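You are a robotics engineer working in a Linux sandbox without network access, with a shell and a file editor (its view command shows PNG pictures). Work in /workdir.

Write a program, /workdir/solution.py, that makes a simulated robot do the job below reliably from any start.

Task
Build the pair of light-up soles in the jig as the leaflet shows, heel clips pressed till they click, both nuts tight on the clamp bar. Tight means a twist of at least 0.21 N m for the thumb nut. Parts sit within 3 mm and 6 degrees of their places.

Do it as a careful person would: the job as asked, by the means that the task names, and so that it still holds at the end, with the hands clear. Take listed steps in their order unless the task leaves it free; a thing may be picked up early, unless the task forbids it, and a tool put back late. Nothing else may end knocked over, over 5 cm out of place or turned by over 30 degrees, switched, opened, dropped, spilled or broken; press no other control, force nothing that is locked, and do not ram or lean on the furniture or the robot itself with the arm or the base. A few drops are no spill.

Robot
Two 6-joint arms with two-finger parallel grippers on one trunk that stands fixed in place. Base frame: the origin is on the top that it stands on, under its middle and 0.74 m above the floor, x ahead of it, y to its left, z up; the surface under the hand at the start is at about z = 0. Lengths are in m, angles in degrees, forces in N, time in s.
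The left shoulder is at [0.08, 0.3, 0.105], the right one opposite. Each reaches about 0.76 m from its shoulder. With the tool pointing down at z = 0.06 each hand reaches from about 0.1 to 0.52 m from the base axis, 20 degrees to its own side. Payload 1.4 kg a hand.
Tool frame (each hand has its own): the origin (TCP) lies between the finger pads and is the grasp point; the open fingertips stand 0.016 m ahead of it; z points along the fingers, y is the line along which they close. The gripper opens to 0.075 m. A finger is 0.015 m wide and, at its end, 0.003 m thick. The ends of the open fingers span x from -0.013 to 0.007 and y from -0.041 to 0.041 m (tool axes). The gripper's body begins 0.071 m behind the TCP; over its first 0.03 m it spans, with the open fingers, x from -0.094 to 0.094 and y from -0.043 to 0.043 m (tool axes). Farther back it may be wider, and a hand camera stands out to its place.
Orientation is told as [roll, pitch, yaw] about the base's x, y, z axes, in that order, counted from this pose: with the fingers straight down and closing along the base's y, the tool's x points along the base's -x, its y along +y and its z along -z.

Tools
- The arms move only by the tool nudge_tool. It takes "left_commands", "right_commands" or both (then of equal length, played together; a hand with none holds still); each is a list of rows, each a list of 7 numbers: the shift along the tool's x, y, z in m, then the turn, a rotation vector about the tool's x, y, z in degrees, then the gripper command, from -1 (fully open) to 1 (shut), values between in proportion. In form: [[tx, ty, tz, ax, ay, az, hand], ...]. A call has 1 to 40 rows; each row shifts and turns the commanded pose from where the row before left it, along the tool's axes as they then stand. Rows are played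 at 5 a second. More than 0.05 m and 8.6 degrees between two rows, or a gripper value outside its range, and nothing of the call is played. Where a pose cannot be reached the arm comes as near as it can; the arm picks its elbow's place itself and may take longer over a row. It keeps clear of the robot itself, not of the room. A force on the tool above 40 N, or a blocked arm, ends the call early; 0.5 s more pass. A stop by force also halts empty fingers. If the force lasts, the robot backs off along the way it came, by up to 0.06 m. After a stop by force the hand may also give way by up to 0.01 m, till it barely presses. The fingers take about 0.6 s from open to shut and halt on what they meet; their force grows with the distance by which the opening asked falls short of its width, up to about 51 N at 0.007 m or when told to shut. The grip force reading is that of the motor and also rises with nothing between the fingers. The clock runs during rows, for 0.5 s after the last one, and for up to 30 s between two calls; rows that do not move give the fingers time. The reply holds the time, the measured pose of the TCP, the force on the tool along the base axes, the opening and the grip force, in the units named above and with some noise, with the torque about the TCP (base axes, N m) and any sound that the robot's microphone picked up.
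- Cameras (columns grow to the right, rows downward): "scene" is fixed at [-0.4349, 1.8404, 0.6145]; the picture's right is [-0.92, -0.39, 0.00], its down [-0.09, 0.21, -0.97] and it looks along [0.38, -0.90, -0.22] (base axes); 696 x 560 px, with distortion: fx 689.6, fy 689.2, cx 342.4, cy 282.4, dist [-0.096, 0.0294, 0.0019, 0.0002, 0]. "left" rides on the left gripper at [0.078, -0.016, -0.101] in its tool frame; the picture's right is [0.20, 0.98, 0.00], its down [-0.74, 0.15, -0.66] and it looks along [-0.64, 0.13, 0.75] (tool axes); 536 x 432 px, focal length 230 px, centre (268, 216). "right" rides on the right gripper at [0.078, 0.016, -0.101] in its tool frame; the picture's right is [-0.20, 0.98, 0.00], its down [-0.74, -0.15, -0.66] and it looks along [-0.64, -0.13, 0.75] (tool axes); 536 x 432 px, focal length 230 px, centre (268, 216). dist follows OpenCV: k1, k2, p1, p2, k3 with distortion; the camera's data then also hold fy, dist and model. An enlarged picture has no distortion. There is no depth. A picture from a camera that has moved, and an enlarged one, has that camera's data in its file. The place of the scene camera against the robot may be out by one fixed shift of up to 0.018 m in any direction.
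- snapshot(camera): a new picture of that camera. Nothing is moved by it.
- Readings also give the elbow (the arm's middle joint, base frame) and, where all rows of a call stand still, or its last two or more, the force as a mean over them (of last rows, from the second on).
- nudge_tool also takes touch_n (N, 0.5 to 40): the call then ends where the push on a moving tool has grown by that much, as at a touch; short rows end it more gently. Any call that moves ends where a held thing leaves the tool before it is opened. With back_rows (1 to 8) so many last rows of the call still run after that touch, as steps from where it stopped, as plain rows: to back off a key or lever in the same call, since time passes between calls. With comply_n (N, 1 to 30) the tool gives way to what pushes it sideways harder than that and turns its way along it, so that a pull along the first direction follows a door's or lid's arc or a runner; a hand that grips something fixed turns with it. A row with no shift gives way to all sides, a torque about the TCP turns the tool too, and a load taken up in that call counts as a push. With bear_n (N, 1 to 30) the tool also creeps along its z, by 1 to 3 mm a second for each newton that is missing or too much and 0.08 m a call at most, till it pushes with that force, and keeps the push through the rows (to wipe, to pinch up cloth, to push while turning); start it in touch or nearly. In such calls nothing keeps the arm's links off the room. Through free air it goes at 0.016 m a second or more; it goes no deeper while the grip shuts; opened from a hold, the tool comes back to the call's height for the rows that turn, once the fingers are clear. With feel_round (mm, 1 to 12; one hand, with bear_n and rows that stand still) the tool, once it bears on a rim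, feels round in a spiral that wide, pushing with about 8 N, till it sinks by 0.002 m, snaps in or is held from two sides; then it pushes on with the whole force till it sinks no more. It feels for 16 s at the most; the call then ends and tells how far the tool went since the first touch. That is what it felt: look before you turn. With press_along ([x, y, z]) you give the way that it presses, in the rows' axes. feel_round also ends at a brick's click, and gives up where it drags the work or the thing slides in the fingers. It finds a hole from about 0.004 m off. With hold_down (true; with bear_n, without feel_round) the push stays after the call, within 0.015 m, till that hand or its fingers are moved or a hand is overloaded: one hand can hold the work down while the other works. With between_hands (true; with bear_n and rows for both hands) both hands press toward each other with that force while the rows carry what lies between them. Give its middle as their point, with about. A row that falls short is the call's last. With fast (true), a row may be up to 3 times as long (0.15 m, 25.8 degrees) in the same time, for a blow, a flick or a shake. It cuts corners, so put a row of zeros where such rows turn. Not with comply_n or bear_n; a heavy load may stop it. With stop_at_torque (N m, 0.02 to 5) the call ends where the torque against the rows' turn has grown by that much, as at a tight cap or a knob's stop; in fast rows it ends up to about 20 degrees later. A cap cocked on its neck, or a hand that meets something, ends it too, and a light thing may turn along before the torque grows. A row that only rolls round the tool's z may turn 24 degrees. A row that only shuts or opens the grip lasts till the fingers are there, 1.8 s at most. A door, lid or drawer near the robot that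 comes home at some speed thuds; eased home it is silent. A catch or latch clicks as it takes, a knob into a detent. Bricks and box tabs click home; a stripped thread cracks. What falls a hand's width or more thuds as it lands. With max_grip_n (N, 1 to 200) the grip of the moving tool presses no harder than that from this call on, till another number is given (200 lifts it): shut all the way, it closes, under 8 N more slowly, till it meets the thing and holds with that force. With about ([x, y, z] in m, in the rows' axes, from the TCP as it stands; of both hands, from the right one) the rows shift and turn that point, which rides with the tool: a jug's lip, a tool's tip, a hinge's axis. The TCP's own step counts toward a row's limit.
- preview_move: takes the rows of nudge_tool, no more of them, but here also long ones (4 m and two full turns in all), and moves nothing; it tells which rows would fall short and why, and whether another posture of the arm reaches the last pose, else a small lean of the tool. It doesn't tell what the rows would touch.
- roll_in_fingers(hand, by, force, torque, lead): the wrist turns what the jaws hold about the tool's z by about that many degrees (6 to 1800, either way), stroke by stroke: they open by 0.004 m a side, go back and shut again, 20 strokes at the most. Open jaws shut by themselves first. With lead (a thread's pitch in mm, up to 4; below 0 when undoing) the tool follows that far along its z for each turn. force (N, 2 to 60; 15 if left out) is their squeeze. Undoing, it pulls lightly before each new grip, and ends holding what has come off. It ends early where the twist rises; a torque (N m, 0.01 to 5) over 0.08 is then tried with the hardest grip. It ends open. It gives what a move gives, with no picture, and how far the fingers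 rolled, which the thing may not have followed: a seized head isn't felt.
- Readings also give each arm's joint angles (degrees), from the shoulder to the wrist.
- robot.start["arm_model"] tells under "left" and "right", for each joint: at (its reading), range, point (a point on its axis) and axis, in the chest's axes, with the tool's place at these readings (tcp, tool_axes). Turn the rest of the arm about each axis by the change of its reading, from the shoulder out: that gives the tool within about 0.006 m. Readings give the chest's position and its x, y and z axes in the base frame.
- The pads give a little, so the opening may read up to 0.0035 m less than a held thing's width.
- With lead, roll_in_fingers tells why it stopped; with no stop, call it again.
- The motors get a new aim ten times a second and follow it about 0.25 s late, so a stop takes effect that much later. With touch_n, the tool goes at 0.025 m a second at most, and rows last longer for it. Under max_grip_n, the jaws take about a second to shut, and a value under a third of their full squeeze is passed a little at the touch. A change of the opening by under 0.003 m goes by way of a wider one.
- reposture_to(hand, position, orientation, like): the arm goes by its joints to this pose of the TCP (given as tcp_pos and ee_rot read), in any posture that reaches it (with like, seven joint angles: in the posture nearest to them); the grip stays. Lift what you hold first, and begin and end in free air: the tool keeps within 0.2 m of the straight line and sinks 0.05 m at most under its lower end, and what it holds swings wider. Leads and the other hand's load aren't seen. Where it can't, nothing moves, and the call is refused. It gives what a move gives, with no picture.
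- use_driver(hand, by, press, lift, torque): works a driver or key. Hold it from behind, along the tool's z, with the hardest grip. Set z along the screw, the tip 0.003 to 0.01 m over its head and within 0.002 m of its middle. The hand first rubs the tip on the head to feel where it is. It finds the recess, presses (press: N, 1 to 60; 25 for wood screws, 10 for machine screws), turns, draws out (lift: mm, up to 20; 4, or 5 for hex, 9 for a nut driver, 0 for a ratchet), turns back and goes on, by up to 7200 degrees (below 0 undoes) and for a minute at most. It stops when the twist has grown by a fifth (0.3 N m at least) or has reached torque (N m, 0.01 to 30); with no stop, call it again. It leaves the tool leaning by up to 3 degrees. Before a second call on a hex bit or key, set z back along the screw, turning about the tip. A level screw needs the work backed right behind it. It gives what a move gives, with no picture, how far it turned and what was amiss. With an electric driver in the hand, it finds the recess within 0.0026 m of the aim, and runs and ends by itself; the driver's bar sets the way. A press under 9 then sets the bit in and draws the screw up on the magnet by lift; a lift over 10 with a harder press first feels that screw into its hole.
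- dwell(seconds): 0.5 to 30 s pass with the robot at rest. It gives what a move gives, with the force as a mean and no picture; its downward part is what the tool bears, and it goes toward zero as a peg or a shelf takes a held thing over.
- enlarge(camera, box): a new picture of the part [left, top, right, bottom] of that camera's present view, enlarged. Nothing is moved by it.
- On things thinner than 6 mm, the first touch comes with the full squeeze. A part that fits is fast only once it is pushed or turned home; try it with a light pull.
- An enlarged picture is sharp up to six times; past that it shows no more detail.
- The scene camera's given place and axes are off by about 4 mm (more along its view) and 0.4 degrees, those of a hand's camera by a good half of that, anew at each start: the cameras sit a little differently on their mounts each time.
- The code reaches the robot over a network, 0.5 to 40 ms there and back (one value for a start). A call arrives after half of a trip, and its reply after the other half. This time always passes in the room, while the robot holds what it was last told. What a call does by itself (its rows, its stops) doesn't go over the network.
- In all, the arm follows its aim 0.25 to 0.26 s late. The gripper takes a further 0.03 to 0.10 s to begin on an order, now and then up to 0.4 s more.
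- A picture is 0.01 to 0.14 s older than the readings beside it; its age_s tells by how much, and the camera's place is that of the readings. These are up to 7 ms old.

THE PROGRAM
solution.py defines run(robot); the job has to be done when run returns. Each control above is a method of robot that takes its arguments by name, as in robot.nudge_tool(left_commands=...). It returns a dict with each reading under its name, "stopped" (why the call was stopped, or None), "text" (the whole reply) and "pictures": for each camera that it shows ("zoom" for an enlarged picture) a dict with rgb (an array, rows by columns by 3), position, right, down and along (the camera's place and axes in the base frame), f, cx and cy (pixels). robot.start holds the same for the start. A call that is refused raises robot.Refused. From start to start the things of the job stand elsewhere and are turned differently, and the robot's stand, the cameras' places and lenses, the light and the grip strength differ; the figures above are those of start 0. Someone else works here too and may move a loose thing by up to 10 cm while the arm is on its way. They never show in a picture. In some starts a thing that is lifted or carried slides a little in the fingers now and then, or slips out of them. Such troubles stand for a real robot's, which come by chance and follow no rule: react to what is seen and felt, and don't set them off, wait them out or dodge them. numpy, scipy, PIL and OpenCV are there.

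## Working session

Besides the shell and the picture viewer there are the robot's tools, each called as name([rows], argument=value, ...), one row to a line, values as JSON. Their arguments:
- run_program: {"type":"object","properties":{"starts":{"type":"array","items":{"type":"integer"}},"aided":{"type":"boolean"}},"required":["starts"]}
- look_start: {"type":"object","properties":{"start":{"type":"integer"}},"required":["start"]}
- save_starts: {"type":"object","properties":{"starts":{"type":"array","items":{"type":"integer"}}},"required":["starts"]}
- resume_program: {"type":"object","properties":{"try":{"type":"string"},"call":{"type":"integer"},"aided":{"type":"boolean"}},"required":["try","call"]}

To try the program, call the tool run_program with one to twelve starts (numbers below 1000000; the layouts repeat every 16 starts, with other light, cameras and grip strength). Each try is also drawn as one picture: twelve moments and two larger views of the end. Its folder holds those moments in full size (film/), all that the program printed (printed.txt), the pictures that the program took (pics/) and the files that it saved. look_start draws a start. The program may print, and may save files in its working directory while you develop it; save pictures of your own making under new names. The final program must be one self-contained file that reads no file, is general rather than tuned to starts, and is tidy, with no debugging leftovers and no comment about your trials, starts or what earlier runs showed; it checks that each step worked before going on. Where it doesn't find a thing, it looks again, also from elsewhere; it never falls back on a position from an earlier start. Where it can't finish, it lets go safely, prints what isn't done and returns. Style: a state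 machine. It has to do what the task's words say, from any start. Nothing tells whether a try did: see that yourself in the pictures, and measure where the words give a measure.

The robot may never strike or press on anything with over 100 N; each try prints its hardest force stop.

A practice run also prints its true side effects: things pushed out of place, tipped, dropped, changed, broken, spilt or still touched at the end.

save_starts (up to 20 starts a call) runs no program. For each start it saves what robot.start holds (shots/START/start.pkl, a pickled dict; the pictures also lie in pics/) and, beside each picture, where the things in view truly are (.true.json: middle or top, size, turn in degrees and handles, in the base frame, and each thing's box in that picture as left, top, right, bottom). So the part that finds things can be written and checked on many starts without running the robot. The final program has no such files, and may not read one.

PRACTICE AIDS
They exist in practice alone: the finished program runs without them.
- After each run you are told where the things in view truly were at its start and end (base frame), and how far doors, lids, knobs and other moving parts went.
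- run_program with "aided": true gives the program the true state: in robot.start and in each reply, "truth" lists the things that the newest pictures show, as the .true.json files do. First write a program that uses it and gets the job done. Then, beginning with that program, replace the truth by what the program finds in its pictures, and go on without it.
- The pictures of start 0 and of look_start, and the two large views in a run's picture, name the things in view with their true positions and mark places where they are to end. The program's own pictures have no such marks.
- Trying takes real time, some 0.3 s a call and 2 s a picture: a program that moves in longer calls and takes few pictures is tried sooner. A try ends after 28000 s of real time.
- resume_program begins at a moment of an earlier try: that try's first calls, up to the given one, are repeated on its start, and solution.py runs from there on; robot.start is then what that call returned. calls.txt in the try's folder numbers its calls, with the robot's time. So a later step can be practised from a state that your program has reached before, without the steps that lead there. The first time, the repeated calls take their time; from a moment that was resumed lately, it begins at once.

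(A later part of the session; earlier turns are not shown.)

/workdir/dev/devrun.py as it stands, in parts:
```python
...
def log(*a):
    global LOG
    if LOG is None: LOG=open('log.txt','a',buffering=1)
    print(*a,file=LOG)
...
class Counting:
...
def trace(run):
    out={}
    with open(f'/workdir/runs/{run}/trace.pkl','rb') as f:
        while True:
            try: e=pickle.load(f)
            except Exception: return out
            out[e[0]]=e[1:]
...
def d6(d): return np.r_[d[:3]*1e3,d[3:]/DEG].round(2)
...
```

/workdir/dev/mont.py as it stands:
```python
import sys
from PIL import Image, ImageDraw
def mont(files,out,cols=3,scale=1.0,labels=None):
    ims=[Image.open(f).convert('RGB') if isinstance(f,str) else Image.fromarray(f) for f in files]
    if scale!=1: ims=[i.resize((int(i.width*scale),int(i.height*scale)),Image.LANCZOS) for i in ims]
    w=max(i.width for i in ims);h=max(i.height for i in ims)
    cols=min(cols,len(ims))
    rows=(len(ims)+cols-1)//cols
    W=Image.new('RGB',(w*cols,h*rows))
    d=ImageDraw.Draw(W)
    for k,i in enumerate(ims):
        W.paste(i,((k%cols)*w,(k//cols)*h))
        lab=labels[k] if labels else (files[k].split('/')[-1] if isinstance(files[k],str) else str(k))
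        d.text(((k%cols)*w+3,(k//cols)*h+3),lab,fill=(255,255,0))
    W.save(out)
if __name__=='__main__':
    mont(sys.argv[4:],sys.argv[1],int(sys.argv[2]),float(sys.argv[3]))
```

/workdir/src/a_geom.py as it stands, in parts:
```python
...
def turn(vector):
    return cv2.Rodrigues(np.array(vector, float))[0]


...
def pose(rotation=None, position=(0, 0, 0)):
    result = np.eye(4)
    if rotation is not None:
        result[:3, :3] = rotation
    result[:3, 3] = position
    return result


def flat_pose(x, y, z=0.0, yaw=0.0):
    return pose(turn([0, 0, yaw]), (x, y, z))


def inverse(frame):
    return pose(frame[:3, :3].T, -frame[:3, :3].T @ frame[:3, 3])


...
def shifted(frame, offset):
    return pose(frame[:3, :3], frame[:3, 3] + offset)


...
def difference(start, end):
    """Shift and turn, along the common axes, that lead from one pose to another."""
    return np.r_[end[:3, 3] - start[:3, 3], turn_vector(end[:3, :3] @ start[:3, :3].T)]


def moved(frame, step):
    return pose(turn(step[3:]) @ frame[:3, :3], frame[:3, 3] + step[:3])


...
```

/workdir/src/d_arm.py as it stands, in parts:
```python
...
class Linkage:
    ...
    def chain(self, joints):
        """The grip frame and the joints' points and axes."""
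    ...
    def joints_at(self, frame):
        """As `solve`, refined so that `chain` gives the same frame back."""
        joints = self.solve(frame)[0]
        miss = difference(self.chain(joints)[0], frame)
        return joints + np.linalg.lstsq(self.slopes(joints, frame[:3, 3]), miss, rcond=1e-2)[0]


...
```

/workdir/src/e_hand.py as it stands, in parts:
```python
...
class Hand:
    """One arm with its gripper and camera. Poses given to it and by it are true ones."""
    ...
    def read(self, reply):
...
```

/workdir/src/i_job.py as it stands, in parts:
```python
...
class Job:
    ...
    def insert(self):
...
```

```bash
cd /workdir; cat src/i_job.py dev/base.py dev/devrun.py dev/jobrun.py
```

```text
# ------------------------------------------------------------------------------------- the job

ORDER = ("outsole", "midsole", "light module", "gel pad", "arch shank", "heel clip", "insole",
         "clamp bar", "thumb nut")
STEPS = [(name, side) for name in ORDER for side in ((0,) if name == "clamp bar" else (1, -1))]
ENTRY = {"outsole": 12, "midsole": 8, "light module": 12, "gel pad": 12, "arch shank": 12,
         "heel clip": 6, "insole": 4, "clamp bar": STUD_TOP - POST_TOP, "thumb nut": 13}
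SURVEY = ((0.20, 0.22, range(70, -61, -26)), (0.33, 0.12, range(-60, 81, 20)),
          (0.44, 0.15, range(80, -61, -20)))


class Job:
    """The state machine. Each state is a method that returns the name of the next one."""

    def __init__(self, robot):
        self.robot, self.hands = robot, [Hand(robot, name) for name in HANDS]
        self.bench = self.main = self.planner = self.move = None
        self.built, self.state, self.busy = {}, "survey", None

    @property
    def step(self):
        return next((step for step in STEPS if step not in self.built), None)

    def seat_of(self, name, side):
        """Where a part belongs, in the jig's frame; it follows the part that it rests on."""
        if name == "outsole":
            return flat_pose(0, side * SLOT * MM, PLATE_TOP * MM)
        if name == "clamp bar":
            return flat_pose(STUD[0] * MM, 0, POST_TOP * MM, np.pi / 2)
        if name == "thumb nut":
            return flat_pose(STUD[0] * MM, side * STUD[1] * MM, 52 * MM)
        base = self.built["outsole" if name == "midsole" else "midsole", side].seat
        if name in POCKETS:
            return base @ flat_pose(POCKETS[name][0] * MM, -0.5 * side * MM, (MIDSOLE_TOP - 12) * MM)
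        x, z = {"midsole": (0, 3), "heel clip": (-67, MIDSOLE_TOP - 4.6), "insole": (0, MIDSOLE_TOP)}[name]
        return base @ flat_pose(x * MM, 0, z * MM)

    # ------------------------------------------------------------------------------- moving about

    def park(self, hand):
        goal = hand.within_reach(hand.polar(60 * DEG, 0.2, 0.15))
        self.go(hand, goal) if self.bench else hand.travel(goal)

    def use(self, hand):
        """Gets the other hand out of the way."""
        if self.busy not in (None, hand):
            self.park(self.busy)
        self.busy = hand

    def go(self, hand, goal):
        """Takes the lowest way to a pose that keeps hand and load clear of everything."""
        chart, routes = self.bench.heights(without=hand.load), []
        for height in np.array([45, 65, 85, 110]) * MM:
            start, end = hand.raised(hand.frame, height), hand.raised(goal, height)
            for route in ([start, end], [start, hand.drawn_in(start), hand.drawn_in(end), end]):
                routes.append((self.bench.headroom(chart, hand.swept(route)), route))
            if max(room for room, _ in routes) > 15 * MM:
                break
        route = max(routes, key=lambda entry: min(entry[0], 15 * MM))[1]
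        hand.travel(*route, goal)

    # ------------------------------------------------------------------------------------ looking

    def look(self, hand, points):
        view = hand.view()
        hand.enlarge(view, points)
        return view

    def gauge_load(self, view):
        """Measures how the part sits in the fingers."""
        hand, fits = view.hand, []
        to_camera = inverse(hand.mount)
        body = [(hand.load.shape, to_camera @ hand.hold)]
        for slid in (0, 4, -4, 8, -8):
            fits.append(fit_edges(view.pictures, body, to_camera,
                                  [5 * MM, 1 * MM, 2 * MM, 1 * DEG, 4 * DEG, 2 * DEG], 3 * MM,
                                  start=[slid * MM, 0, 0, 0, 0, 0]))
            if fits[-1].support > 0.85:
                break
        fit = max(fits, key=lambda fit: fit.support)
        if fit.support < 0.5:
            raise Trouble(f"the {hand.load.name} does not sit right in the fingers")
        hand.hold = hand.mount @ fit.change @ body[0][1]

    def assembly(self, view, without=None):
        """The jig with what is built into it, and the hand's load, as bodies before the camera."""
        jig, hand = inverse(view.camera) @ self.bench.jig.frame, view.hand
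        bodies = [(self.bench.jig.shape, jig)] + [
            (thing.shape, jig @ thing.seat) for thing in self.built.values() if thing is not without]
        return bodies, [(hand.load.shape, inverse(hand.mount) @ hand.hold)] if hand.load else []

    def gauge_jig(self, view, others=()):
        """Measures where the jig stands as seen from here."""
        jig, (bodies, load) = self.bench.jig, self.assembly(view)
        start = bodies[0][1]
        load += [(thing.shape, inverse(view.camera) @ thing.frame) for thing in others]
        fit = fit_edges(view.pictures, bodies, start,
                        [4 * MM, 4 * MM, 2 * MM, 0.5 * DEG, 0.5 * DEG, 0.7 * DEG], 5 * MM, load)
        if fit.support < 0.6:
            raise Trouble("the jig does not look as it should")
        seen = view.hand.mount @ fit.change @ start
        view.hand.calibration.learn(view.joints, seen, fit.spread, 0.0, jig)
        jig.frame = view.frame @ seen
        for thing in self.built.values():
            thing.frame = jig.frame @ thing.seat

    def gauge_part(self, view, thing, seat):
        """Measures a part in the jig; gives its pose in the jig's frame and how well it matched."""
        bodies, load = self.assembly(view, without=thing)
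        start = bodies[0][1] @ seat
        fit = fit_edges(view.pictures, [(thing.shape, start)], start,
                        [2 * MM, 2 * MM, 4 * MM, 4 * DEG, 4 * DEG, 3 * DEG], 3 * MM, bodies + load)
        return seat @ moved(np.eye(4), fit.step), fit.support

    def spot(self, view, thing):
        """Measures a loose part anew where it is expected. Tells whether it is there."""
        fit, seen = measure(view, thing, 5 * MM)
        if fit.support < 0.85:
            level = level_of(thing.name, thing.frame)
            second = recognise(view, thing.name, thing.frame[:2, 3], 15 * MM, level, (thing.side,))
            if second and second[1].support > fit.support:
                _, fit, seen = second
        if fit.support < 0.65:
            return False
        take_in(view, thing, fit, seen)
        view.hand.calibration.forget(thing)
        return True

    # ------------------------------------------------------------------------------------- states

    def survey(self):
        for hand in self.hands:
            self.park(hand)
        views, found = {}, {}
        for hand in self.hands:
            views[hand] = []
            for reach, height, swings in SURVEY:
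                for swing in swings:
                    hand.travel(hand.within_reach(hand.polar(swing * DEG, reach, height)), pace=40 * MM)
                    views[hand].append(hand.view())
            hand.travel(hand.drawn_in(hand.frame))
            self.park(hand)
            hand.find_mount(views[hand])
            found[hand] = [thing for name, repeats in SIGHTINGS.items()
                           for thing in find_all(views[hand], name, repeats)]
            for thing in found[hand]:
                if thing.lies_level:
                    thing.frame = hand.calibration.place(thing, thing.frame[2, 3])
            for landmark in list(hand.calibration.landmarks):
                if landmark.name != "jig":
                    hand.calibration.forget(landmark)
        jigs = [(thing.distance(hand.foot), i) for i, hand in enumerate(self.hands)
                for thing in found[hand] if thing.name == "jig"]
        if not jigs:
            raise Trouble("the jig is nowhere to be seen")
        self.main, helper = self.hands[min(jigs)[1]], self.hands[1 - min(jigs)[1]]
        join_worlds(helper, found[helper], found[self.main])
        things = []
        sightings = [(thing.merit - thing.distance(hand.foot), thing)
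                     for hand in self.hands for thing in found[hand]]
        for _, thing in sorted(sightings, key=lambda sighting: -sighting[0]):
            kin = [other for other in things if other.name == thing.name]
            if len(kin) < COUNTS[thing.name] and all(
                    other.distance(thing.frame[:3, 3]) > 25 * MM for other in kin):
                things.append(thing)
        self.bench = Bench(things, sum(views.values(), []))
        self.planner = Planner(self.bench, [self.main, helper], self.main)
        return "choose"

    def choose(self):
        if self.step is None:
            return "finish"
        name, side = self.step
        seat = self.bench.jig.frame @ self.seat_of(name, side)
        loose = [thing for thing in self.bench.things
                 if thing.name == name and thing.seat is None and thing.side in (0, side)]
        self.move = self.planner.plan(min(loose, key=lambda thing: thing.distance(seat[:3, 3])), seat)
        return "approach"

    def approach(self):
        hand, thing, grasp = self.move.hand, self.move.thing, self.move.grasp
        self.use(hand)
        hand.opening, expected = self.move.gap, thing.frame
        self.go(hand, hand.within_reach(thing.frame @ grasp.frame @ flat_pose(0, 0, 45 * MM)))
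        if not self.spot(self.look(hand, thing.corners()), thing):
            raise Trouble(f"the {thing.name} is not where it was")
        shift = difference(expected, thing.frame)
        turned = wrap(shift[5], SYMMETRY.get(thing.name, 2 * np.pi))
        thing.frame = moved(thing.frame, [0, 0, 0, 0, 0, turned - shift[5]])
        return "grip" if np.linalg.norm(shift[:3]) < 10 * MM and abs(turned) < 10 * DEG else "choose"

    def grip(self):
        hand, thing, grasp = self.move.hand, self.move.thing, self.move.grasp
        goal = thing.frame @ grasp.frame
        hand.slide(goal @ Planner.BACK_OFF)
        hand.settle(goal @ Planner.BACK_OFF, 1 * MM, 2 * MM, tries=3)
        hand.slide(goal, pace=6 * MM)
        hand.settle(goal, 1 * MM, 0.8 * MM, tries=4)
        if hand.frame[2, 3] > goal[2, 3] + 3 * MM:
            raise Trouble(f"the fingers did not get down beside the {thing.name}")
        hand.shut()
        if not grasp.width - 7 * MM < hand.gap < grasp.width + 5 * MM or hand.gap < 0.5 * MM:
            raise Trouble(f"the fingers missed the {thing.name}")
        hand.load, hand.hold = thing, inverse(hand.frame) @ thing.frame
        hand.hold[1, 3] = inverse(grasp.frame)[1, 3]
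        hand.slide(goal @ Planner.BACK_OFF, pace=8 * MM, rest=0)
        return "fit" if self.move.final else "ferry"

    def ferry(self):
        hand, thing = self.move.hand, self.move.thing
        goal = self.move.goal @ self.move.grasp.frame
        self.go(hand, goal @ Planner.BACK_OFF)
        hand.slide(shifted(goal, 3 * MM * UP), pace=6 * MM)
        hand.press(3)
        thing.frame = hand.frame @ hand.hold
        hand.release(self.move.gap)
        hand.slide(goal @ Planner.BACK_OFF)
        thing.frame = flat_pose(*thing.frame[:2, 3], 0, yaw_of(thing.frame))
        return "choose"

    def aim_at(self, seat, height):
        """Brings the load over its seat and measures both from there."""
        hand, jig = self.main, self.bench.jig
        goal = shifted(jig.frame @ seat, height * UP) @ inverse(hand.hold)
        hand.slide(hand.within_reach(goal), pace=6 * MM, rest=2)
        view = self.look(hand, hand.load.corners(jig.frame @ seat))
        self.gauge_load(view)
        self.gauge_jig(view)

    def fit(self):
        hand, thing, jig = self.main, self.move.thing, self.bench.jig
        name, side = self.step
        seat, entry = self.seat_of(name, side), ENTRY[name] * MM
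        seat = seat @ flat_pose(0, 0, 0, wrap(yaw_of(self.move.goal) - yaw_of(jig.frame @ seat)))
        self.go(hand, hand.within_reach(shifted(jig.frame @ seat, (entry + 25 * MM) * UP) @ inverse(hand.hold)))
        self.aim_at(seat, entry + 25 * MM)
        self.aim_at(seat, entry + 6 * MM)
        self.move.seat = seat
        return "insert"

    def insert(self):
        hand, thing, jig, seat = self.main, self.move.thing, self.bench.jig, self.move.seat
        entry = ENTRY[thing.name] * MM
        goal = jig.frame @ seat @ inverse(hand.hold)
        hand.settle(shifted(goal, (entry + 3 * MM) * UP), 0.5 * MM, 1.5 * MM, 0.3 * DEG, tries=4)
        hand.press(4)
        if hand.frame[2, 3] - goal[2, 3] > entry - 2.5 * MM:
            hand.press(8, feel_round=3)
        if hand.frame[2, 3] - goal[2, 3] > entry - 2.5 * MM:
            raise Trouble(f"the {thing.name} does not go in")
        thing.frame = hand.frame @ hand.hold
        hand.release(hand.gap + 9 * MM)
        hand.slide(hand.within_reach(shifted(goal, 45 * MM * UP)), rest=2)
        return "check"

    def check(self):
        hand, thing, jig, seat = self.main, self.move.thing, self.bench.jig, self.move.seat
        thing.frame = jig.frame @ seat
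        view = self.look(hand, thing.corners())
        self.gauge_jig(view, [thing])
        lies, support = self.gauge_part(view, thing, seat)
        thing.seat = flat_pose(*lies[:2, 3], seat[2, 3], yaw_of(lies))
        self.built[self.step] = thing
        return "choose"

    def finish(self):
        return None
import sys,pickle,os
sys.path.insert(0,'/workdir/dev')
for _f in sorted(os.listdir('/workdir/src')):
    if _f.endswith('.py') and _f[0] in os.environ.get('PARTS','abcdefghij'): exec(compile(open('/workdir/src/'+_f).read(),'/workdir/src/'+_f,'exec'))
from mont import mont
from kin import Arm as KArm, cam_pose, pose_of, IDX
np.set_printoptions(precision=3,suppress=True,linewidth=170)
def loadlog(r): return pickle.load(open(f'/workdir/runs/{r}/log.pkl','rb'))
def draw(pic,bodies,others=(),scale=2,reach=1e-3,match=True):
    im=pic.rgb.copy();im[pic.free==0]*=0.6;im[pic.free==0,2]+=40
    im=cv2.resize(im.clip(0,255).astype('u1'),None,fx=scale,fy=scale,interpolation=cv2.INTER_CUBIC)
    e=visible_edges(bodies,others);p=pic.project(e[:,:3]);ok=pic.shows(p,4);e=e[ok];p=p[ok]
    if len(e)==0: return im
    f,a,s=pic.match_edges(e,reach)
    for q,ss in zip(p,s):
        c=tuple(int(round(v*16)) for v in (q+.5)*scale-.5)
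        cv2.circle(im,c,14,(0,255,0) if ss>.15 else (255,0,0),-1,cv2.LINE_AA,4)
    return im
"""dev harness: counts calls, logs to file, checkpoints"""
import sys,os,pickle,time
sys.path.insert(0,'/workdir/dev')
import base
from base import *
LOG=None
def log(*a):
    global LOG
    if LOG is None: LOG=open('log.txt','a',buffering=1)
    print(*a,file=LOG)
def _pack(r):
    r=dict(r)
    if r.get('pictures'): r['pictures']={k:dict(v,rgb=cv2.imencode('.png',np.asarray(v['rgb'],'u1'),[cv2.IMWRITE_PNG_COMPRESSION,1])[1]) for k,v in r['pictures'].items()}
    return r
def _unpack(r):
    r=dict(r)
    if r.get('pictures'): r['pictures']={k:dict(v,rgb=cv2.imdecode(v['rgb'],1)) for k,v in r['pictures'].items()}
    return r
class Counting:
    def __init__(s,robot,n=0):
        s.r=robot;s.n=n;s.start=robot.start;s.truth=None;s.Refused=robot.Refused;s.t=0
        s.f=None if isinstance(robot,Replay) else open('trace.pkl','wb')
        if s.f: pickle.dump((n,'start',{},_pack(robot.start)),s.f)
    def __getattr__(s,k):
        f=getattr(s.r,k)
        def call(**kw):
            r=f(**kw);s.n+=1;s.t=r.get('time_s',s.t)
            if s.f: pickle.dump((s.n,k,kw,_pack(r)),s.f);s.f.flush()
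            if r.get('truth') is not None: s.truth=r['truth']
            return r
        return call
def trace(run):
    out={}
    with open(f'/workdir/runs/{run}/trace.pkl','rb') as f:
        while True:
            try: e=pickle.load(f)
            except Exception: return out
            out[e[0]]=e[1:]
class EndOfTrace(BaseException): pass
class Replay:
    class Refused(Exception): pass
    def __init__(s,run,n=None,stop=10**9):
        s.tr=trace(run);s.n=min(s.tr) if n is None else n;s.start=_unpack(s.tr[s.n][2]);s.stop=stop
    def __getattr__(s,k):
        if k.startswith('__'): raise AttributeError(k)
        def call(**kw):
            s.n+=1
            if s.n not in s.tr or s.tr[s.n][0]!=k or s.n>s.stop: raise EndOfTrace(f'{s.n} wanted {k}')
            return _unpack(s.tr[s.n][2])
        return call
def save(robot,obj,name):
    class P(pickle.Pickler):
        def persistent_id(s,o):
            if o is robot: return 'robot'
            if isinstance(o,Shape):
                for k,v in SHAPES.items():
                    if v is o: return k
            if isinstance(o,np.ndarray) and o.ndim==3 and o.shape[2]==3 and o.shape[0]>300: return 'none'
    with open(f'ck_{name}.pkl','wb') as f:
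        pickle.dump(robot.n,f);P(f).dump(obj)

def restore(robot,path):
    with open(path,'rb') as f:
        r=Counting(robot,pickle.load(f))
        class U(pickle.Unpickler):
            def persistent_load(s,k): return r if k=='robot' else None if k=='none' else SHAPES[tuple(k)]
        return r,U(f).load()
def mm(v): return (np.asarray(v)*1e3).round(1)
def d6(d): return np.r_[d[:3]*1e3,d[3:]/DEG].round(2)
def show(F): return d6(difference(np.eye(4),F))
def savepic(name,im):
    from PIL import Image
    Image.fromarray(im.clip(0,255).astype('u1')).save(name+'.png')
from devrun import *
import traceback
def wrapf(obj,name,after):
    f=getattr(obj,name)
    def g(*a,**k):
        r=f(*a,**k);after(r,*a,**k);return r
    setattr(obj,name,g)
JOB=[None];VERB=[1]
def extra(r): return ' '.join(l for l in r['text'].split('\n') if not l.startswith(('left_','right_','time_s','chest','left joints','right joints')))[:260]
def relof(h):
    j=JOB[0];m=j.move
    if m is not None and h.load is not None and getattr(m,'seat',None) is not None: return 'rel '+str(show(inverse(j.bench.jig.frame@m.seat)@h.frame@h.hold))
    return 'at '+str(show(h.frame))
def p_play(r,h,aims,rest=0,**o):
    e=extra(r)
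    if o or e: log(f'   [{h.robot.n}] {h.name[0]} {o}',relof(h),'F',h.force,'gap',mm(h.gap),e)
wrapf(Hand,'play',p_play)
wrapf(Hand,'settle',lambda r,h,f,*a,**k: VERB[0] and log(f'   [{h.robot.n}] settled',d6(difference(f,h.frame))))
FITS=[];LAST=[None]
def p_fit(r,pics,bodies,pivot,doubt,reach,others=(),start=None):
    FITS.append(r);LAST[0]=(pics,bodies,others,r)
wrapf(base,'fit_edges',p_fit)
def pic(tag):
    pics,bodies,others,r=LAST[0]
    ims=[draw(p,[(s,r.change@f) for s,f in bodies],others,scale=1.5) for p in pics]
    savepic(f'v{JOB[0].robot.n:04d}_{tag}',np.hstack([cv2.resize(i,(804,648)) for i in ims]))
def p_g(tag):
    def f(r,j,view,*a,**k):
        if FITS:
            b=max(FITS,key=lambda x:x.support)
            if VERB[0]: log(f'   [{j.robot.n}] {tag} n={len(FITS)} sup {b.support:.2f} seen {b.seen:.0f} step',d6(b.step),(relof(view.hand) if tag=='jig' and view.hand.load else ''))
            if b.support<.75 or VERB[0]>1: pic(tag)
        FITS.clear()
    return f
for n,t in(('gauge_load','load'),('gauge_jig','jig'),('gauge_part','part'),('spot','spot')):
    if hasattr(Job,n): wrapf(Job,n,p_g(t))
wrapf(Job,'look',lambda *a,**k:FITS.clear())
def drive(robot,ck=None,until=lambda j:False):
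    if ck: robot,job=restore(robot,ck if ck[0]=='/' else '/workdir/runs/'+ck)
    else: robot=Counting(robot);job=Job(robot)
    JOB[0]=job
    while job.state and not until(job):
        m=job.move
        log(f'== {job.state} {job.step}',(f'{m.hand.name} {"final" if m.final else show(m.goal)[[0,1,5]]} thing {show(m.thing.frame)} grasp {show(m.grasp.frame)} gap {mm(m.gap)}' if job.state=='approach' else ''))
        t0=time.time()
        try:
            job.state=job.advance() if hasattr(job,'advance') else getattr(job,job.state)()
        except Exception as e:
            log(traceback.format_exc());print('FAILED',job.state,job.step,e)
            if LAST[0]: pic('fail')
            break
        if job.state: save(robot,job,f'{robot.n}_{job.state}')
    return job
```

```bash
cd /workdir/runs/014_start0; ls | grep -v '^ck_' | tr '\n' ' '; ls ck_* | sort -t_ -k2 -n | tail -12 | tr '\n' ' '; echo; tail -45 log.txt | cut -c1-250
```

```text
calls.txt film film.png log.txt pics printed.txt solution.py trace.pkl v0282_load.png v0285_load.png v0294_jig.png v0330_load.png v0333_load.png v0373_load.png v0418_fail.png ck_366_fit.pkl ck_373_insert.pkl ck_379_check.pkl ck_381_approach.pkl ck_381_choose.pkl ck_385_grip.pkl ck_389_ferry.pkl ck_395_approach.pkl ck_395_choose.pkl ck_399_grip.pkl ck_407_fit.pkl ck_414_insert.pkl 
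   [365] r {'max_grip_n': 200} at [343.8   52.64   3.39   0.02   0.32 120.73] F [-0.6  0.4  0.2] gap 42.9 
== fit ('gel pad', -1) 
   [370] load n=5 sup 0.79 seen 147 step [-0.99 -0.25 -1.81  0.13 -0.55 -0.27] 
   [370] jig n=1 sup 0.81 seen 2365 step [ 0.66  0.33 -0.21 -0.07  0.28  0.04] at [ 382.77 -202.23   63.58    0.24    0.19    0.71]
   [373] load n=5 sup 0.74 seen 147 step [ 0.19 -0.03 -0.31  0.24 -0.22 -0.34] 
   [373] jig n=1 sup 0.85 seen 2246 step [ 0.55 -0.07 -0.46 -0.14 -0.1   0.32] at [ 384.35 -202.35   47.11    0.16    0.49    0.74]
== insert ('gel pad', -1) 
   [375] settled [ 0.12  0.09 -0.61  0.05  0.02  0.11]
   [376] r {'bear_n': 4} rel [ 1.13 -0.26  6.92  0.13 -0.48  0.2 ] F [ 1.4 -0.7  8.4] gap 42.9 
== check ('gel pad', -1) 
   [381] jig n=1 sup 0.79 seen 2551 step [-1.04  0.57  0.58  0.18  0.37  0.06] 
   [381] part n=1 sup 0.97 seen 153 step [ 0.83  0.13 -0.56 -0.05  0.37  0.14] 
== choose ('arch shank', 1) 
== approach ('arch shank', 1) left [316.  36. 180.] thing [357.83 147.92   0.     0.     0.   152.52] grasp [  0.    0.    5.5   0.    0.  180. ] gap 36.0
   [385] spot n=1 sup 0.96 seen 140 step [-0.58  1.37 -1.45 -0.29  0.    0.14] 
== grip ('arch shank', 1) 
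   [386] settled [ 0.5   0.16  0.4  -0.04 -0.17 -0.03]
   [387] settled [ 0.55 -0.73  0.54 -0.03 -0.17 -0.13]
   [388] l {'max_grip_n': 200} at [358.01 146.09   5.95   0.01  -0.18 -27.25] F [0.6 0.7 0.7] gap 16.8 
== ferry ('arch shank', 1) 
   [392] l {'bear_n': 3} at [316.24  34.39   5.63  -0.2   -0.22  -0.02] F [ 1.2 -1.   3.9] gap 16.8 
== choose ('arch shank', 1) 
== approach ('arch shank', 1) right final thing [ 315.3    34.37    0.     -0.     -0.   -179.99] grasp [  0.    0.    5.5   0.    0.  180. ] gap 36.0
   [399] spot n=1 sup 0.94 seen 140 step [ 1.06 -1.06 -1.24  0.26 -0.02  0.13] 
== grip ('arch shank', 1) 
   [400] settled [ 0.48 -0.02  1.21 -0.18  0.1   0.12]
   [405] settled [ 1.1   0.33  0.51  0.2  -0.02  0.22]
   [406] r {'max_grip_n': 200} at [314.91  36.6    8.42   0.2   -0.12   0.26] F [-0.1 -1.3 -0.3] gap 16.6 
== fit ('arch shank', 1) 
   [411] load n=1 sup 0.87 seen 72 step [ 2.25 -0.07  0.68 -0.12 -0.27  0.14] 
   [411] jig n=1 sup 0.79 seen 3427 step [ 0.63 -0.73 -0.52 -0.04 -0.65 -0.23] at [331.07 -92.9   68.36   0.49   0.09   0.69]
   [414] load n=5 sup 0.81 seen 72 step [ 0.04  0.03 -0.05  0.04  0.11 -0.06] 
   [414] jig n=1 sup 0.76 seen 2746 step [ 1.45  0.29 -0.63 -0.27 -0.14  0.09] at [329.22 -95.79  50.55   0.5    0.01   0.68]
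== insert ('arch shank', 1) 
   [416] settled [ 0.01 -0.4   0.07 -0.   -0.07 -0.19]
   [417] r {'bear_n': 4} rel [-0.91  0.52 12.47 -0.18  0.38 -0.19] F [0.5 0.9 5.4] gap 16.6 
   [418] r {'bear_n': 8, 'feel_round': 3} rel [-2.52  1.48 11.92 -2.48  1.72  0.03] F [-0.7 -0.7  8. ] gap 16.6 the right tool went since the first touch: [0.0001, -0.0006, -0.0003]
Traceback (most recent call last):
  File "/workdir/dev/jobrun.py", line 47, in drive
    job.state=job.advance() if hasattr(job,'advance') else getattr(job,job.state)()
                                                           ~~~~~~~~~~~~~~~~~~~~~~^^
  File "/workdir/src/i_job.py", line 252, in insert
    raise Trouble(f"the {thing.name} does not go in")
base.Trouble: the arch shank does not go in
```

View /workdir/start0/pics/000_scene.png

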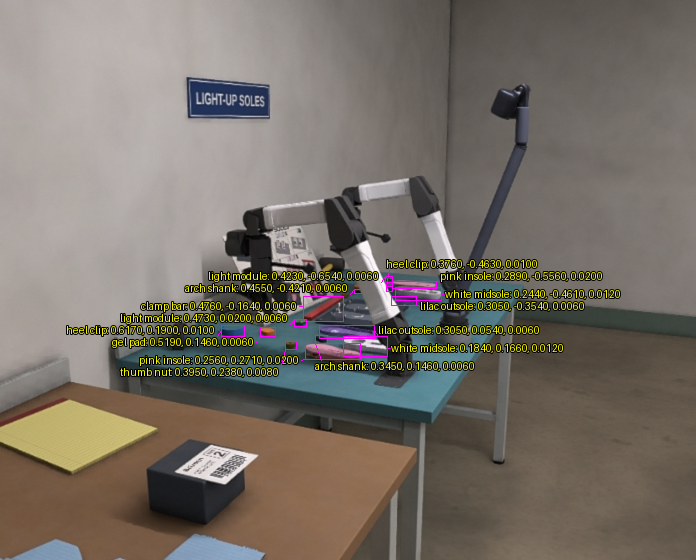

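View /workdir/runs/014_start0/v0418_fail.png

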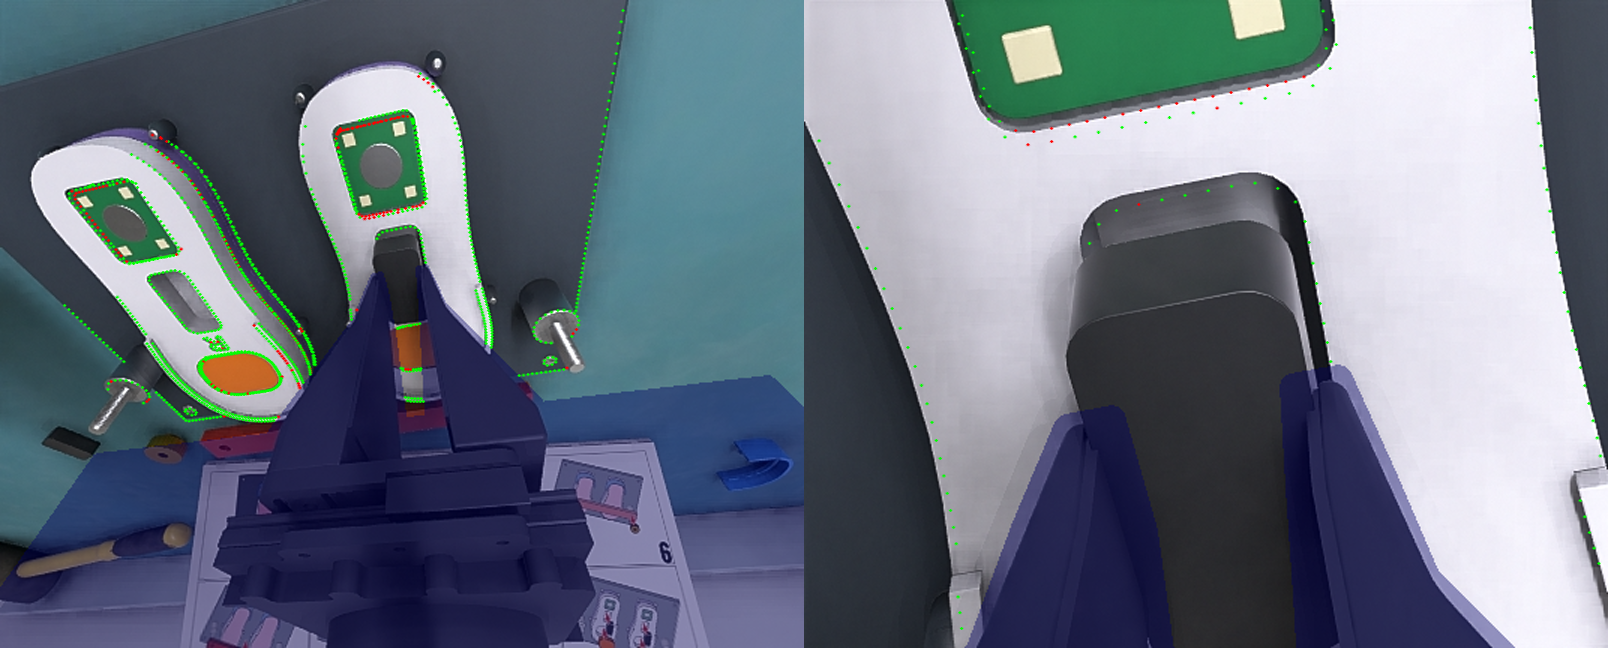

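View /workdir/runs/014_start0/film.png

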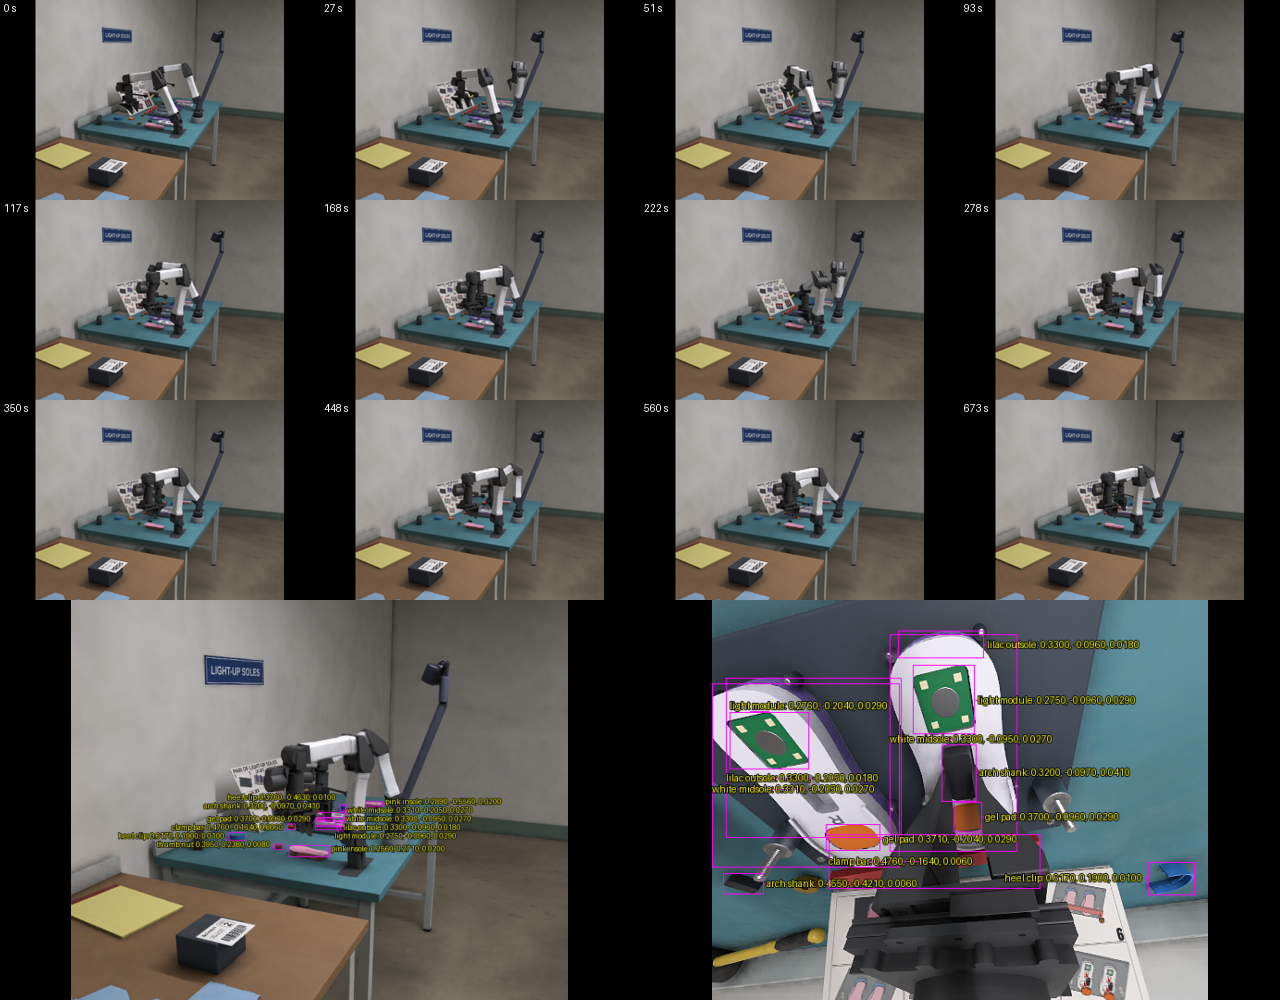

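```bash
cd /workdir; cat > dev/t_small.py <<'E'
from devrun import *
run=sys.argv[1];a,b=int(sys.argv[2]),int(sys.argv[3])
tr=trace(run);st=tr[0][2] if 0 in tr else trace('014_start0')[0][2]
class R: start=st
H={n:Hand(R,n) for n in HANDS}
cmd={n:H[n].reading.copy() for n in HANDS}
for n in sorted(tr):
    k,kw,r=tr[n]
    if k!='nudge_tool': continue
    h=H['left' if 'left_commands' in kw else 'right'];prev=h.reading;pj=h.joints
    c0=cmd[h.name];c=c0@inverse(GRIP)
    for row in kw[h.name+'_commands']: c=c@pose(turn(np.array(row[3:6])*DEG),row[:3])
    cmd[h.name]=c@GRIP;h.read(r)
    if a<=n<=b:
        print(n,h.name[0],len(kw[h.name+'_commands']),{k:v for k,v in kw.items() if 'comm' not in k},'dcmd',d6(difference(c0,cmd[h.name]))[:3],'dread',d6(difference(prev,h.reading))[:3],'dcj',((h.linkage.joints_at(cmd[h.name])-h.linkage.joints_at(c0))/DEG).round(2),'dj',((h.joints-pj)/DEG).round(2),'F',h.force)
    if len(kw)>1 and 'max_grip_n' not in kw: cmd[h.name]=h.reading
E
python dev/t_small.py 014_start0 398 418; grep -c settled runs/014_start0/log.txt; grep -B1 max_grip runs/014_start0/log.txt | grep -v '^--' | cut -c1-120 | head -60
```

```text
400 r 5 {} dcmd [ -1.25   2.04 -27.3 ] dread [ -0.7   2.9 -26.9] dcj [ 0.3   0.23  5.8  -6.08 -0.02  0.3 ] dj [ 0.32  0.66  4.99 -5.65 -0.02  0.32] F [ 1.5  0.7 -0.1]
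401 r 6 {} dcmd [ -0.06   0.33 -18.32] dread [  0.03   1.53 -18.5 ] dcj [ 0.03  0.48  3.35 -3.88 -0.01  0.06] dj [ 0.13  0.66  3.06 -3.86  0.    0.14] F [-1.1 -0.2 -0.4]
402 r 2 {} dcmd [-0.43 -1.03 -0.59] dread [-2.17 -2.18 -4.19] dcj [-0.07 -0.33  0.7  -0.42 -0.04  0.02] dj [-0.   -0.27  1.49 -0.85  0.01  0.39] F [ 0.4 -0.5  0.3]
403 r 2 {} dcmd [1.28 0.72 2.83] dread [1.43 0.28 0.99] dcj [-0.06 -0.11 -0.51  0.27 -0.03 -0.29] dj [-0.16 -0.09 -0.12 -0.09 -0.1  -0.16] F [ 1.   0.1 -1. ]
404 r 2 {} dcmd [0.11 0.51 1.95] dread [-0.39  0.42  1.1 ] dcj [ 0.07 -0.04 -0.4   0.33  0.04 -0.16] dj [ 0.09 -0.05 -0.17  0.14 -0.04 -0.41] F [-0.8  0.2 -0.7]
405 r 2 {} dcmd [0.44 0.17 1.08] dread [1.63 0.56 1.8 ] dcj [-0.02  0.   -0.26  0.22  0.05  0.16] dj [-0.13  0.06 -0.56  0.27 -0.04 -0.13] F [ 0.6  1.2 -0.1]
406 r 2 {'max_grip_n': 200} dcmd [ 0.  0. -0.] dread [0.03 0.6  2.4 ] dcj [0. 0. 0. 0. 0. 0.] dj [ 0.08 -0.04 -0.5   0.48  0.07  0.08] F [-0.1 -1.3 -0.3]
407 r 4 {} dcmd [-0.94 -0.77 15.86] dread [-1.69 -1.58 13.41] dcj [ 0.02 -0.46 -2.81  3.48  0.01  0.12] dj [ 0.02 -0.48 -2.15  3.06 -0.03 -0.09] F [-0.1 -1.  -1.4]
408 r 10 {} dcmd [  12.97 -128.43   43.5 ] dread [  14.73 -125.77   44.6 ] dcj [-15.42 -18.42  19.14  -0.39  -0.36 -16.27] dj [-15.31 -18.21  18.72  -0.46  -0.2  -15.62] F [ 0.6 -0.1 -0.1]
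409 r 4 {} dcmd [-0.14 -0.48  0.33] dread [-0.57 -0.17  0.9 ] dcj [-0.03 -0.05 -0.    0.08  0.03 -0.1 ] dj [ 0.01 -0.29  0.19 -0.03 -0.03  0.02] F [0.9 0.9 0.6]
412 r 8 {} dcmd [ -1.52  -0.75 -20.45] dread [ -1.87  -2.7  -17.9 ] dcj [ 0.09 -0.2   4.88 -4.98  0.17  0.39] dj [-0.17 -0.24  4.42 -4.27  0.07 -0.16] F [-0.2  0.4  0.4]
415 r 2 {} dcmd [ 1.24  0.74 -4.91] dread [ 1.54  1.54 -3.4 ] dcj [ 0.24  0.45  0.44 -0.93  0.49  0.23] dj [ 0.3   0.3   0.25 -0.85  0.43  0.22] F [ 1.6 -0.6 -0.7]
416 r 2 {} dcmd [ 0.02 -0.55 -2.25] dread [-0.01 -1.08 -2.7 ] dcj [ 0.    0.21  0.25 -0.27  0.15  0.03] dj [-0.04  0.13  0.45 -0.41  0.24  0.16] F [-1.8 -1.3 -0.5]
417 r 4 {'bear_n': 4} dcmd [ 0.  0. -0.] dread [ 0.69 -0.05 -2.61] dcj [ 0.  0.  0. -0.  0.  0.] dj [-0.06 -0.13  0.72 -0.95  0.01 -0.05] F [0.5 0.9 5.4]
418 r 4 {'bear_n': 8, 'feel_round': 3} dcmd [0. 0. 0.] dread [ 1.26 -1.03 -1.33] dcj [ 0.  0. -0.  0.  0. -0.] dj [-0.88 -2.13  3.03 -3.24 -1.28 -1.06] F [-0.7 -0.7  8. ]
39
   [100] settled [-0.69  0.16 -0.31  0.17  0.21 -0.09]
   [101] r {'max_grip_n': 200} at [ 301.27 -353.72    2.3    -0.01    0.2     4.28] F [-0.1 -0.3  0.4] gap 58.8 
   [123] settled [-0.08  0.07 -0.29  0.05  0.04  0.01]
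   [124] r {'max_grip_n': 200} at [298.01  55.42   0.99  -0.05   0.04  -2.5 ] F [-0.4  0.4  1.8] gap 58.7 
   [149] settled [-0.13  0.27 -0.39  0.11  0.1  -0.09]
   [150] l {'max_grip_n': 200} at [177.69 168.21   9.49   0.     0.1   -1.32] F [0.6 0.6 1.3] gap 59.3 
   [163] settled [ 0.21  0.36  0.02 -0.05  0.02 -0.18]
   [164] r {'max_grip_n': 200} at [249.13  47.06   8.44  -0.05   0.03  15.11] F [0.5 0.4 0.3] gap 59.6 
   [190] settled [-0.51  0.28 -0.66 -0.02  0.13 -0.09]
   [191] r {'max_grip_n': 200} at [ 240.77 -459.95    8.75   -0.03    0.13   -2.42] F [0.  0.2 1.1] gap 59.4 
   [222] settled [ 0.04 -1.88  2.92 -0.31 -0.3  -0.18]
   [223] l {'max_grip_n': 200} at [485.97  17.44   7.35  -5.94  -6.81 -84.47] F [ 0.4  0.  -0.2] gap 26.9 
   [237] settled [-0.56  0.08 -0.29 -0.03 -0.08  0.19]
   [238] r {'max_grip_n': 200} at [343.77  52.41   5.18   0.08   0.05 134.58] F [-0.2 -1.3  0.1] gap 27.1 
   [262] settled [-0.22 -0.66  0.69 -0.15 -0.12 -0.02]
   [263] r {'max_grip_n': 200} at [ 439.98 -654.71    5.31   13.93    2.58 -159.91] F [ 0.2 -0.5  1.7] gap 30.6 
   [276] settled [-0.82  0.53  0.62  0.02  0.17 -0.12]
   [277] r {'max_grip_n': 200} at [346.09  55.39   4.96   0.05  -0.03 -59.48] F [1.2 1.3 0.9] gap 31.0 
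   [307] settled [-1.01 -0.45 -2.63  0.11  0.14 -0.07]
   [308] l {'max_grip_n': 200} at [531.08 145.8    5.35  -0.17   0.23  63.01] F [ 0.2 -0.8  0.1] gap 43.2 
   [324] settled [ 0.61  0.43 -0.39  0.2  -0.12  0.04]
   [325] r {'max_grip_n': 200} at [348.76  55.22   5.17   0.17  -0.12 135.22] F [ 0.6 -0.6  0.1] gap 32.7 
   [350] settled [-0.02 -0.1   0.16 -0.22  0.07 -0.02]
   [351] r {'max_grip_n': 200} at [ 494.07 -482.65    4.66   -5.26   -6.82  -74.89] F [ 0.6 -1.   1.1] gap 32.7 
   [364] settled [ 0.05  0.2   0.44 -0.09  0.1   0.12]
   [365] r {'max_grip_n': 200} at [343.8   52.64   3.39   0.02   0.32 120.73] F [-0.6  0.4  0.2] gap 42.9 
   [387] settled [ 0.55 -0.73  0.54 -0.03 -0.17 -0.13]
   [388] l {'max_grip_n': 200} at [358.01 146.09   5.95   0.01  -0.18 -27.25] F [0.6 0.7 0.7] gap 16.8 
   [405] settled [ 1.1   0.33  0.51  0.2  -0.02  0.22]
   [406] r {'max_grip_n': 200} at [314.91  36.6    8.42   0.2   -0.12   0.26] F [-0.1 -1.3 -0.3] gap 16.6 
```

```bash
cd /workdir; cat > solution.py <<'E'
import sys
sys.path.insert(0,'/workdir/dev')
from devrun import *
def run(robot):
    robot=Counting(robot)
    h=Hand(robot,'right');L=h.linkage
    def play(aims):
        a=aims[-1];h.play(aims);h.aim=a
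    def dj(q): return ((h.joints-q)/DEG).round(2)
    rng=np.random.default_rng(0)
    base_=flat_pose(.33,-.15,.09)
    play([moved(h.aim,difference(h.aim,base_)*(i+1)/10) for i in range(10)])
    q0=L.joints_at(base_)
    for mode in ('wait','wait','wait','d2','d2','d2','d2','d1','d1','d1','d1','d3','d3','d3','d3'):
        goal=shifted(base_,rng.normal(0,10*MM,3));q=L.joints_at(goal);a=h.aim
        play([moved(a,difference(a,goal)*(i+1)/5) for i in range(5)]+[goal])
        log(mode,'moved',d6(difference(goal,h.reading)),dj(q))
        if mode=='wait':
            for s in (.5,.5,1,2,4):
                h.read(robot.dwell(seconds=s));log('   dwell',s,d6(difference(goal,h.reading)),dj(q))
            for s in range(2):
                play([goal]*2);log('   rows',d6(difference(goal,h.reading)),dj(q))
        else:
            A=np.array([.4,-.5,.9,-1.2,1,1])*DEG
            n,rep={'d2':(8,2),'d1':(12,1),'d3':(6,1)}[mode]
            aims=[L.chain(q+A*(-1)**i*(1-i/n)*(1.5 if rep==1 else 1))[0] for i in range(n) for _ in range(rep)]
            play(aims+[goal]);log('   dither',d6(difference(goal,h.reading)),dj(q))
            play([goal]*2);log('   rows',d6(difference(goal,h.reading)),dj(q))
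E
```

```text
(no output)
```

run_program(starts=[0])

```text
start 0: the program ran to its end; ended at 112 s after 61 calls; force stops 0; side effects: none; picture: runs/015_start0/film.png
truly, at the start (base frame, m): lilac outsole middle [0.305, -0.354, 0.006], turned -86.0 degrees; white midsole middle [0.184, 0.166, 0.012], turned -92.0 degrees; light module middle [0.473, 0.02, 0.006], turned -175.0 degrees; arch shank middle [0.345, 0.146, 0.006], turned -118.0 degrees; gel pad middle [0.519, 0.146, 0.006], turned 153.0 degrees; pink insole middle [0.256, 0.271, 0.02], turned -98.0 degrees; lilac outsole middle [0.305, 0.054, 0.006], turned -93.0 degrees; white midsole middle [0.244, -0.461, 0.012], turned -93.0 degrees; light module middle [0.423, -0.654, 0.006], turned 19.0 degrees; arch shank middle [0.455, -0.421, 0.006], turned -66.0 degrees; gel pad middle [0.478, -0.483, 0.006], turned 105.0 degrees; pink insole middle [0.289, -0.556, 0.02], turned -90.0 degrees; clamp bar middle [0.476, -0.164, 0.006], turned -88.0 degrees; heel clip middle [0.617, 0.19, 0.01], turned -173.0 degrees; thumb nut middle [0.395, 0.238, 0.008], turned -64.0 degrees; heel clip middle [0.376, -0.463, 0.01], turned 93.0 degrees
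truly, at the end (base frame, m): lilac outsole middle [0.305, -0.354, 0.006], turned -86.0 degrees; white midsole middle [0.184, 0.166, 0.012], turned -92.0 degrees; light module middle [0.473, 0.02, 0.006], turned -175.0 degrees; arch shank middle [0.345, 0.146, 0.006], turned -118.0 degrees; gel pad middle [0.519, 0.146, 0.006], turned 153.0 degrees; pink insole middle [0.256, 0.271, 0.02], turned -98.0 degrees; lilac outsole middle [0.305, 0.054, 0.006], turned -93.0 degrees; white midsole middle [0.244, -0.461, 0.012], turned -93.0 degrees; light module middle [0.423, -0.654, 0.006], turned 19.0 degrees; arch shank middle [0.455, -0.421, 0.006], turned -66.0 degrees; gel pad middle [0.478, -0.483, 0.006], turned 105.0 degrees; pink insole middle [0.289, -0.556, 0.02], turned -90.0 degrees; clamp bar middle [0.476, -0.164, 0.006], turned -88.0 degrees; heel clip middle [0.617, 0.19, 0.01], turned -173.0 degrees; thumb nut middle [0.395, 0.238, 0.008], turned -64.0 degrees; heel clip middle [0.376, -0.463, 0.01], turned 93.0 degrees
```

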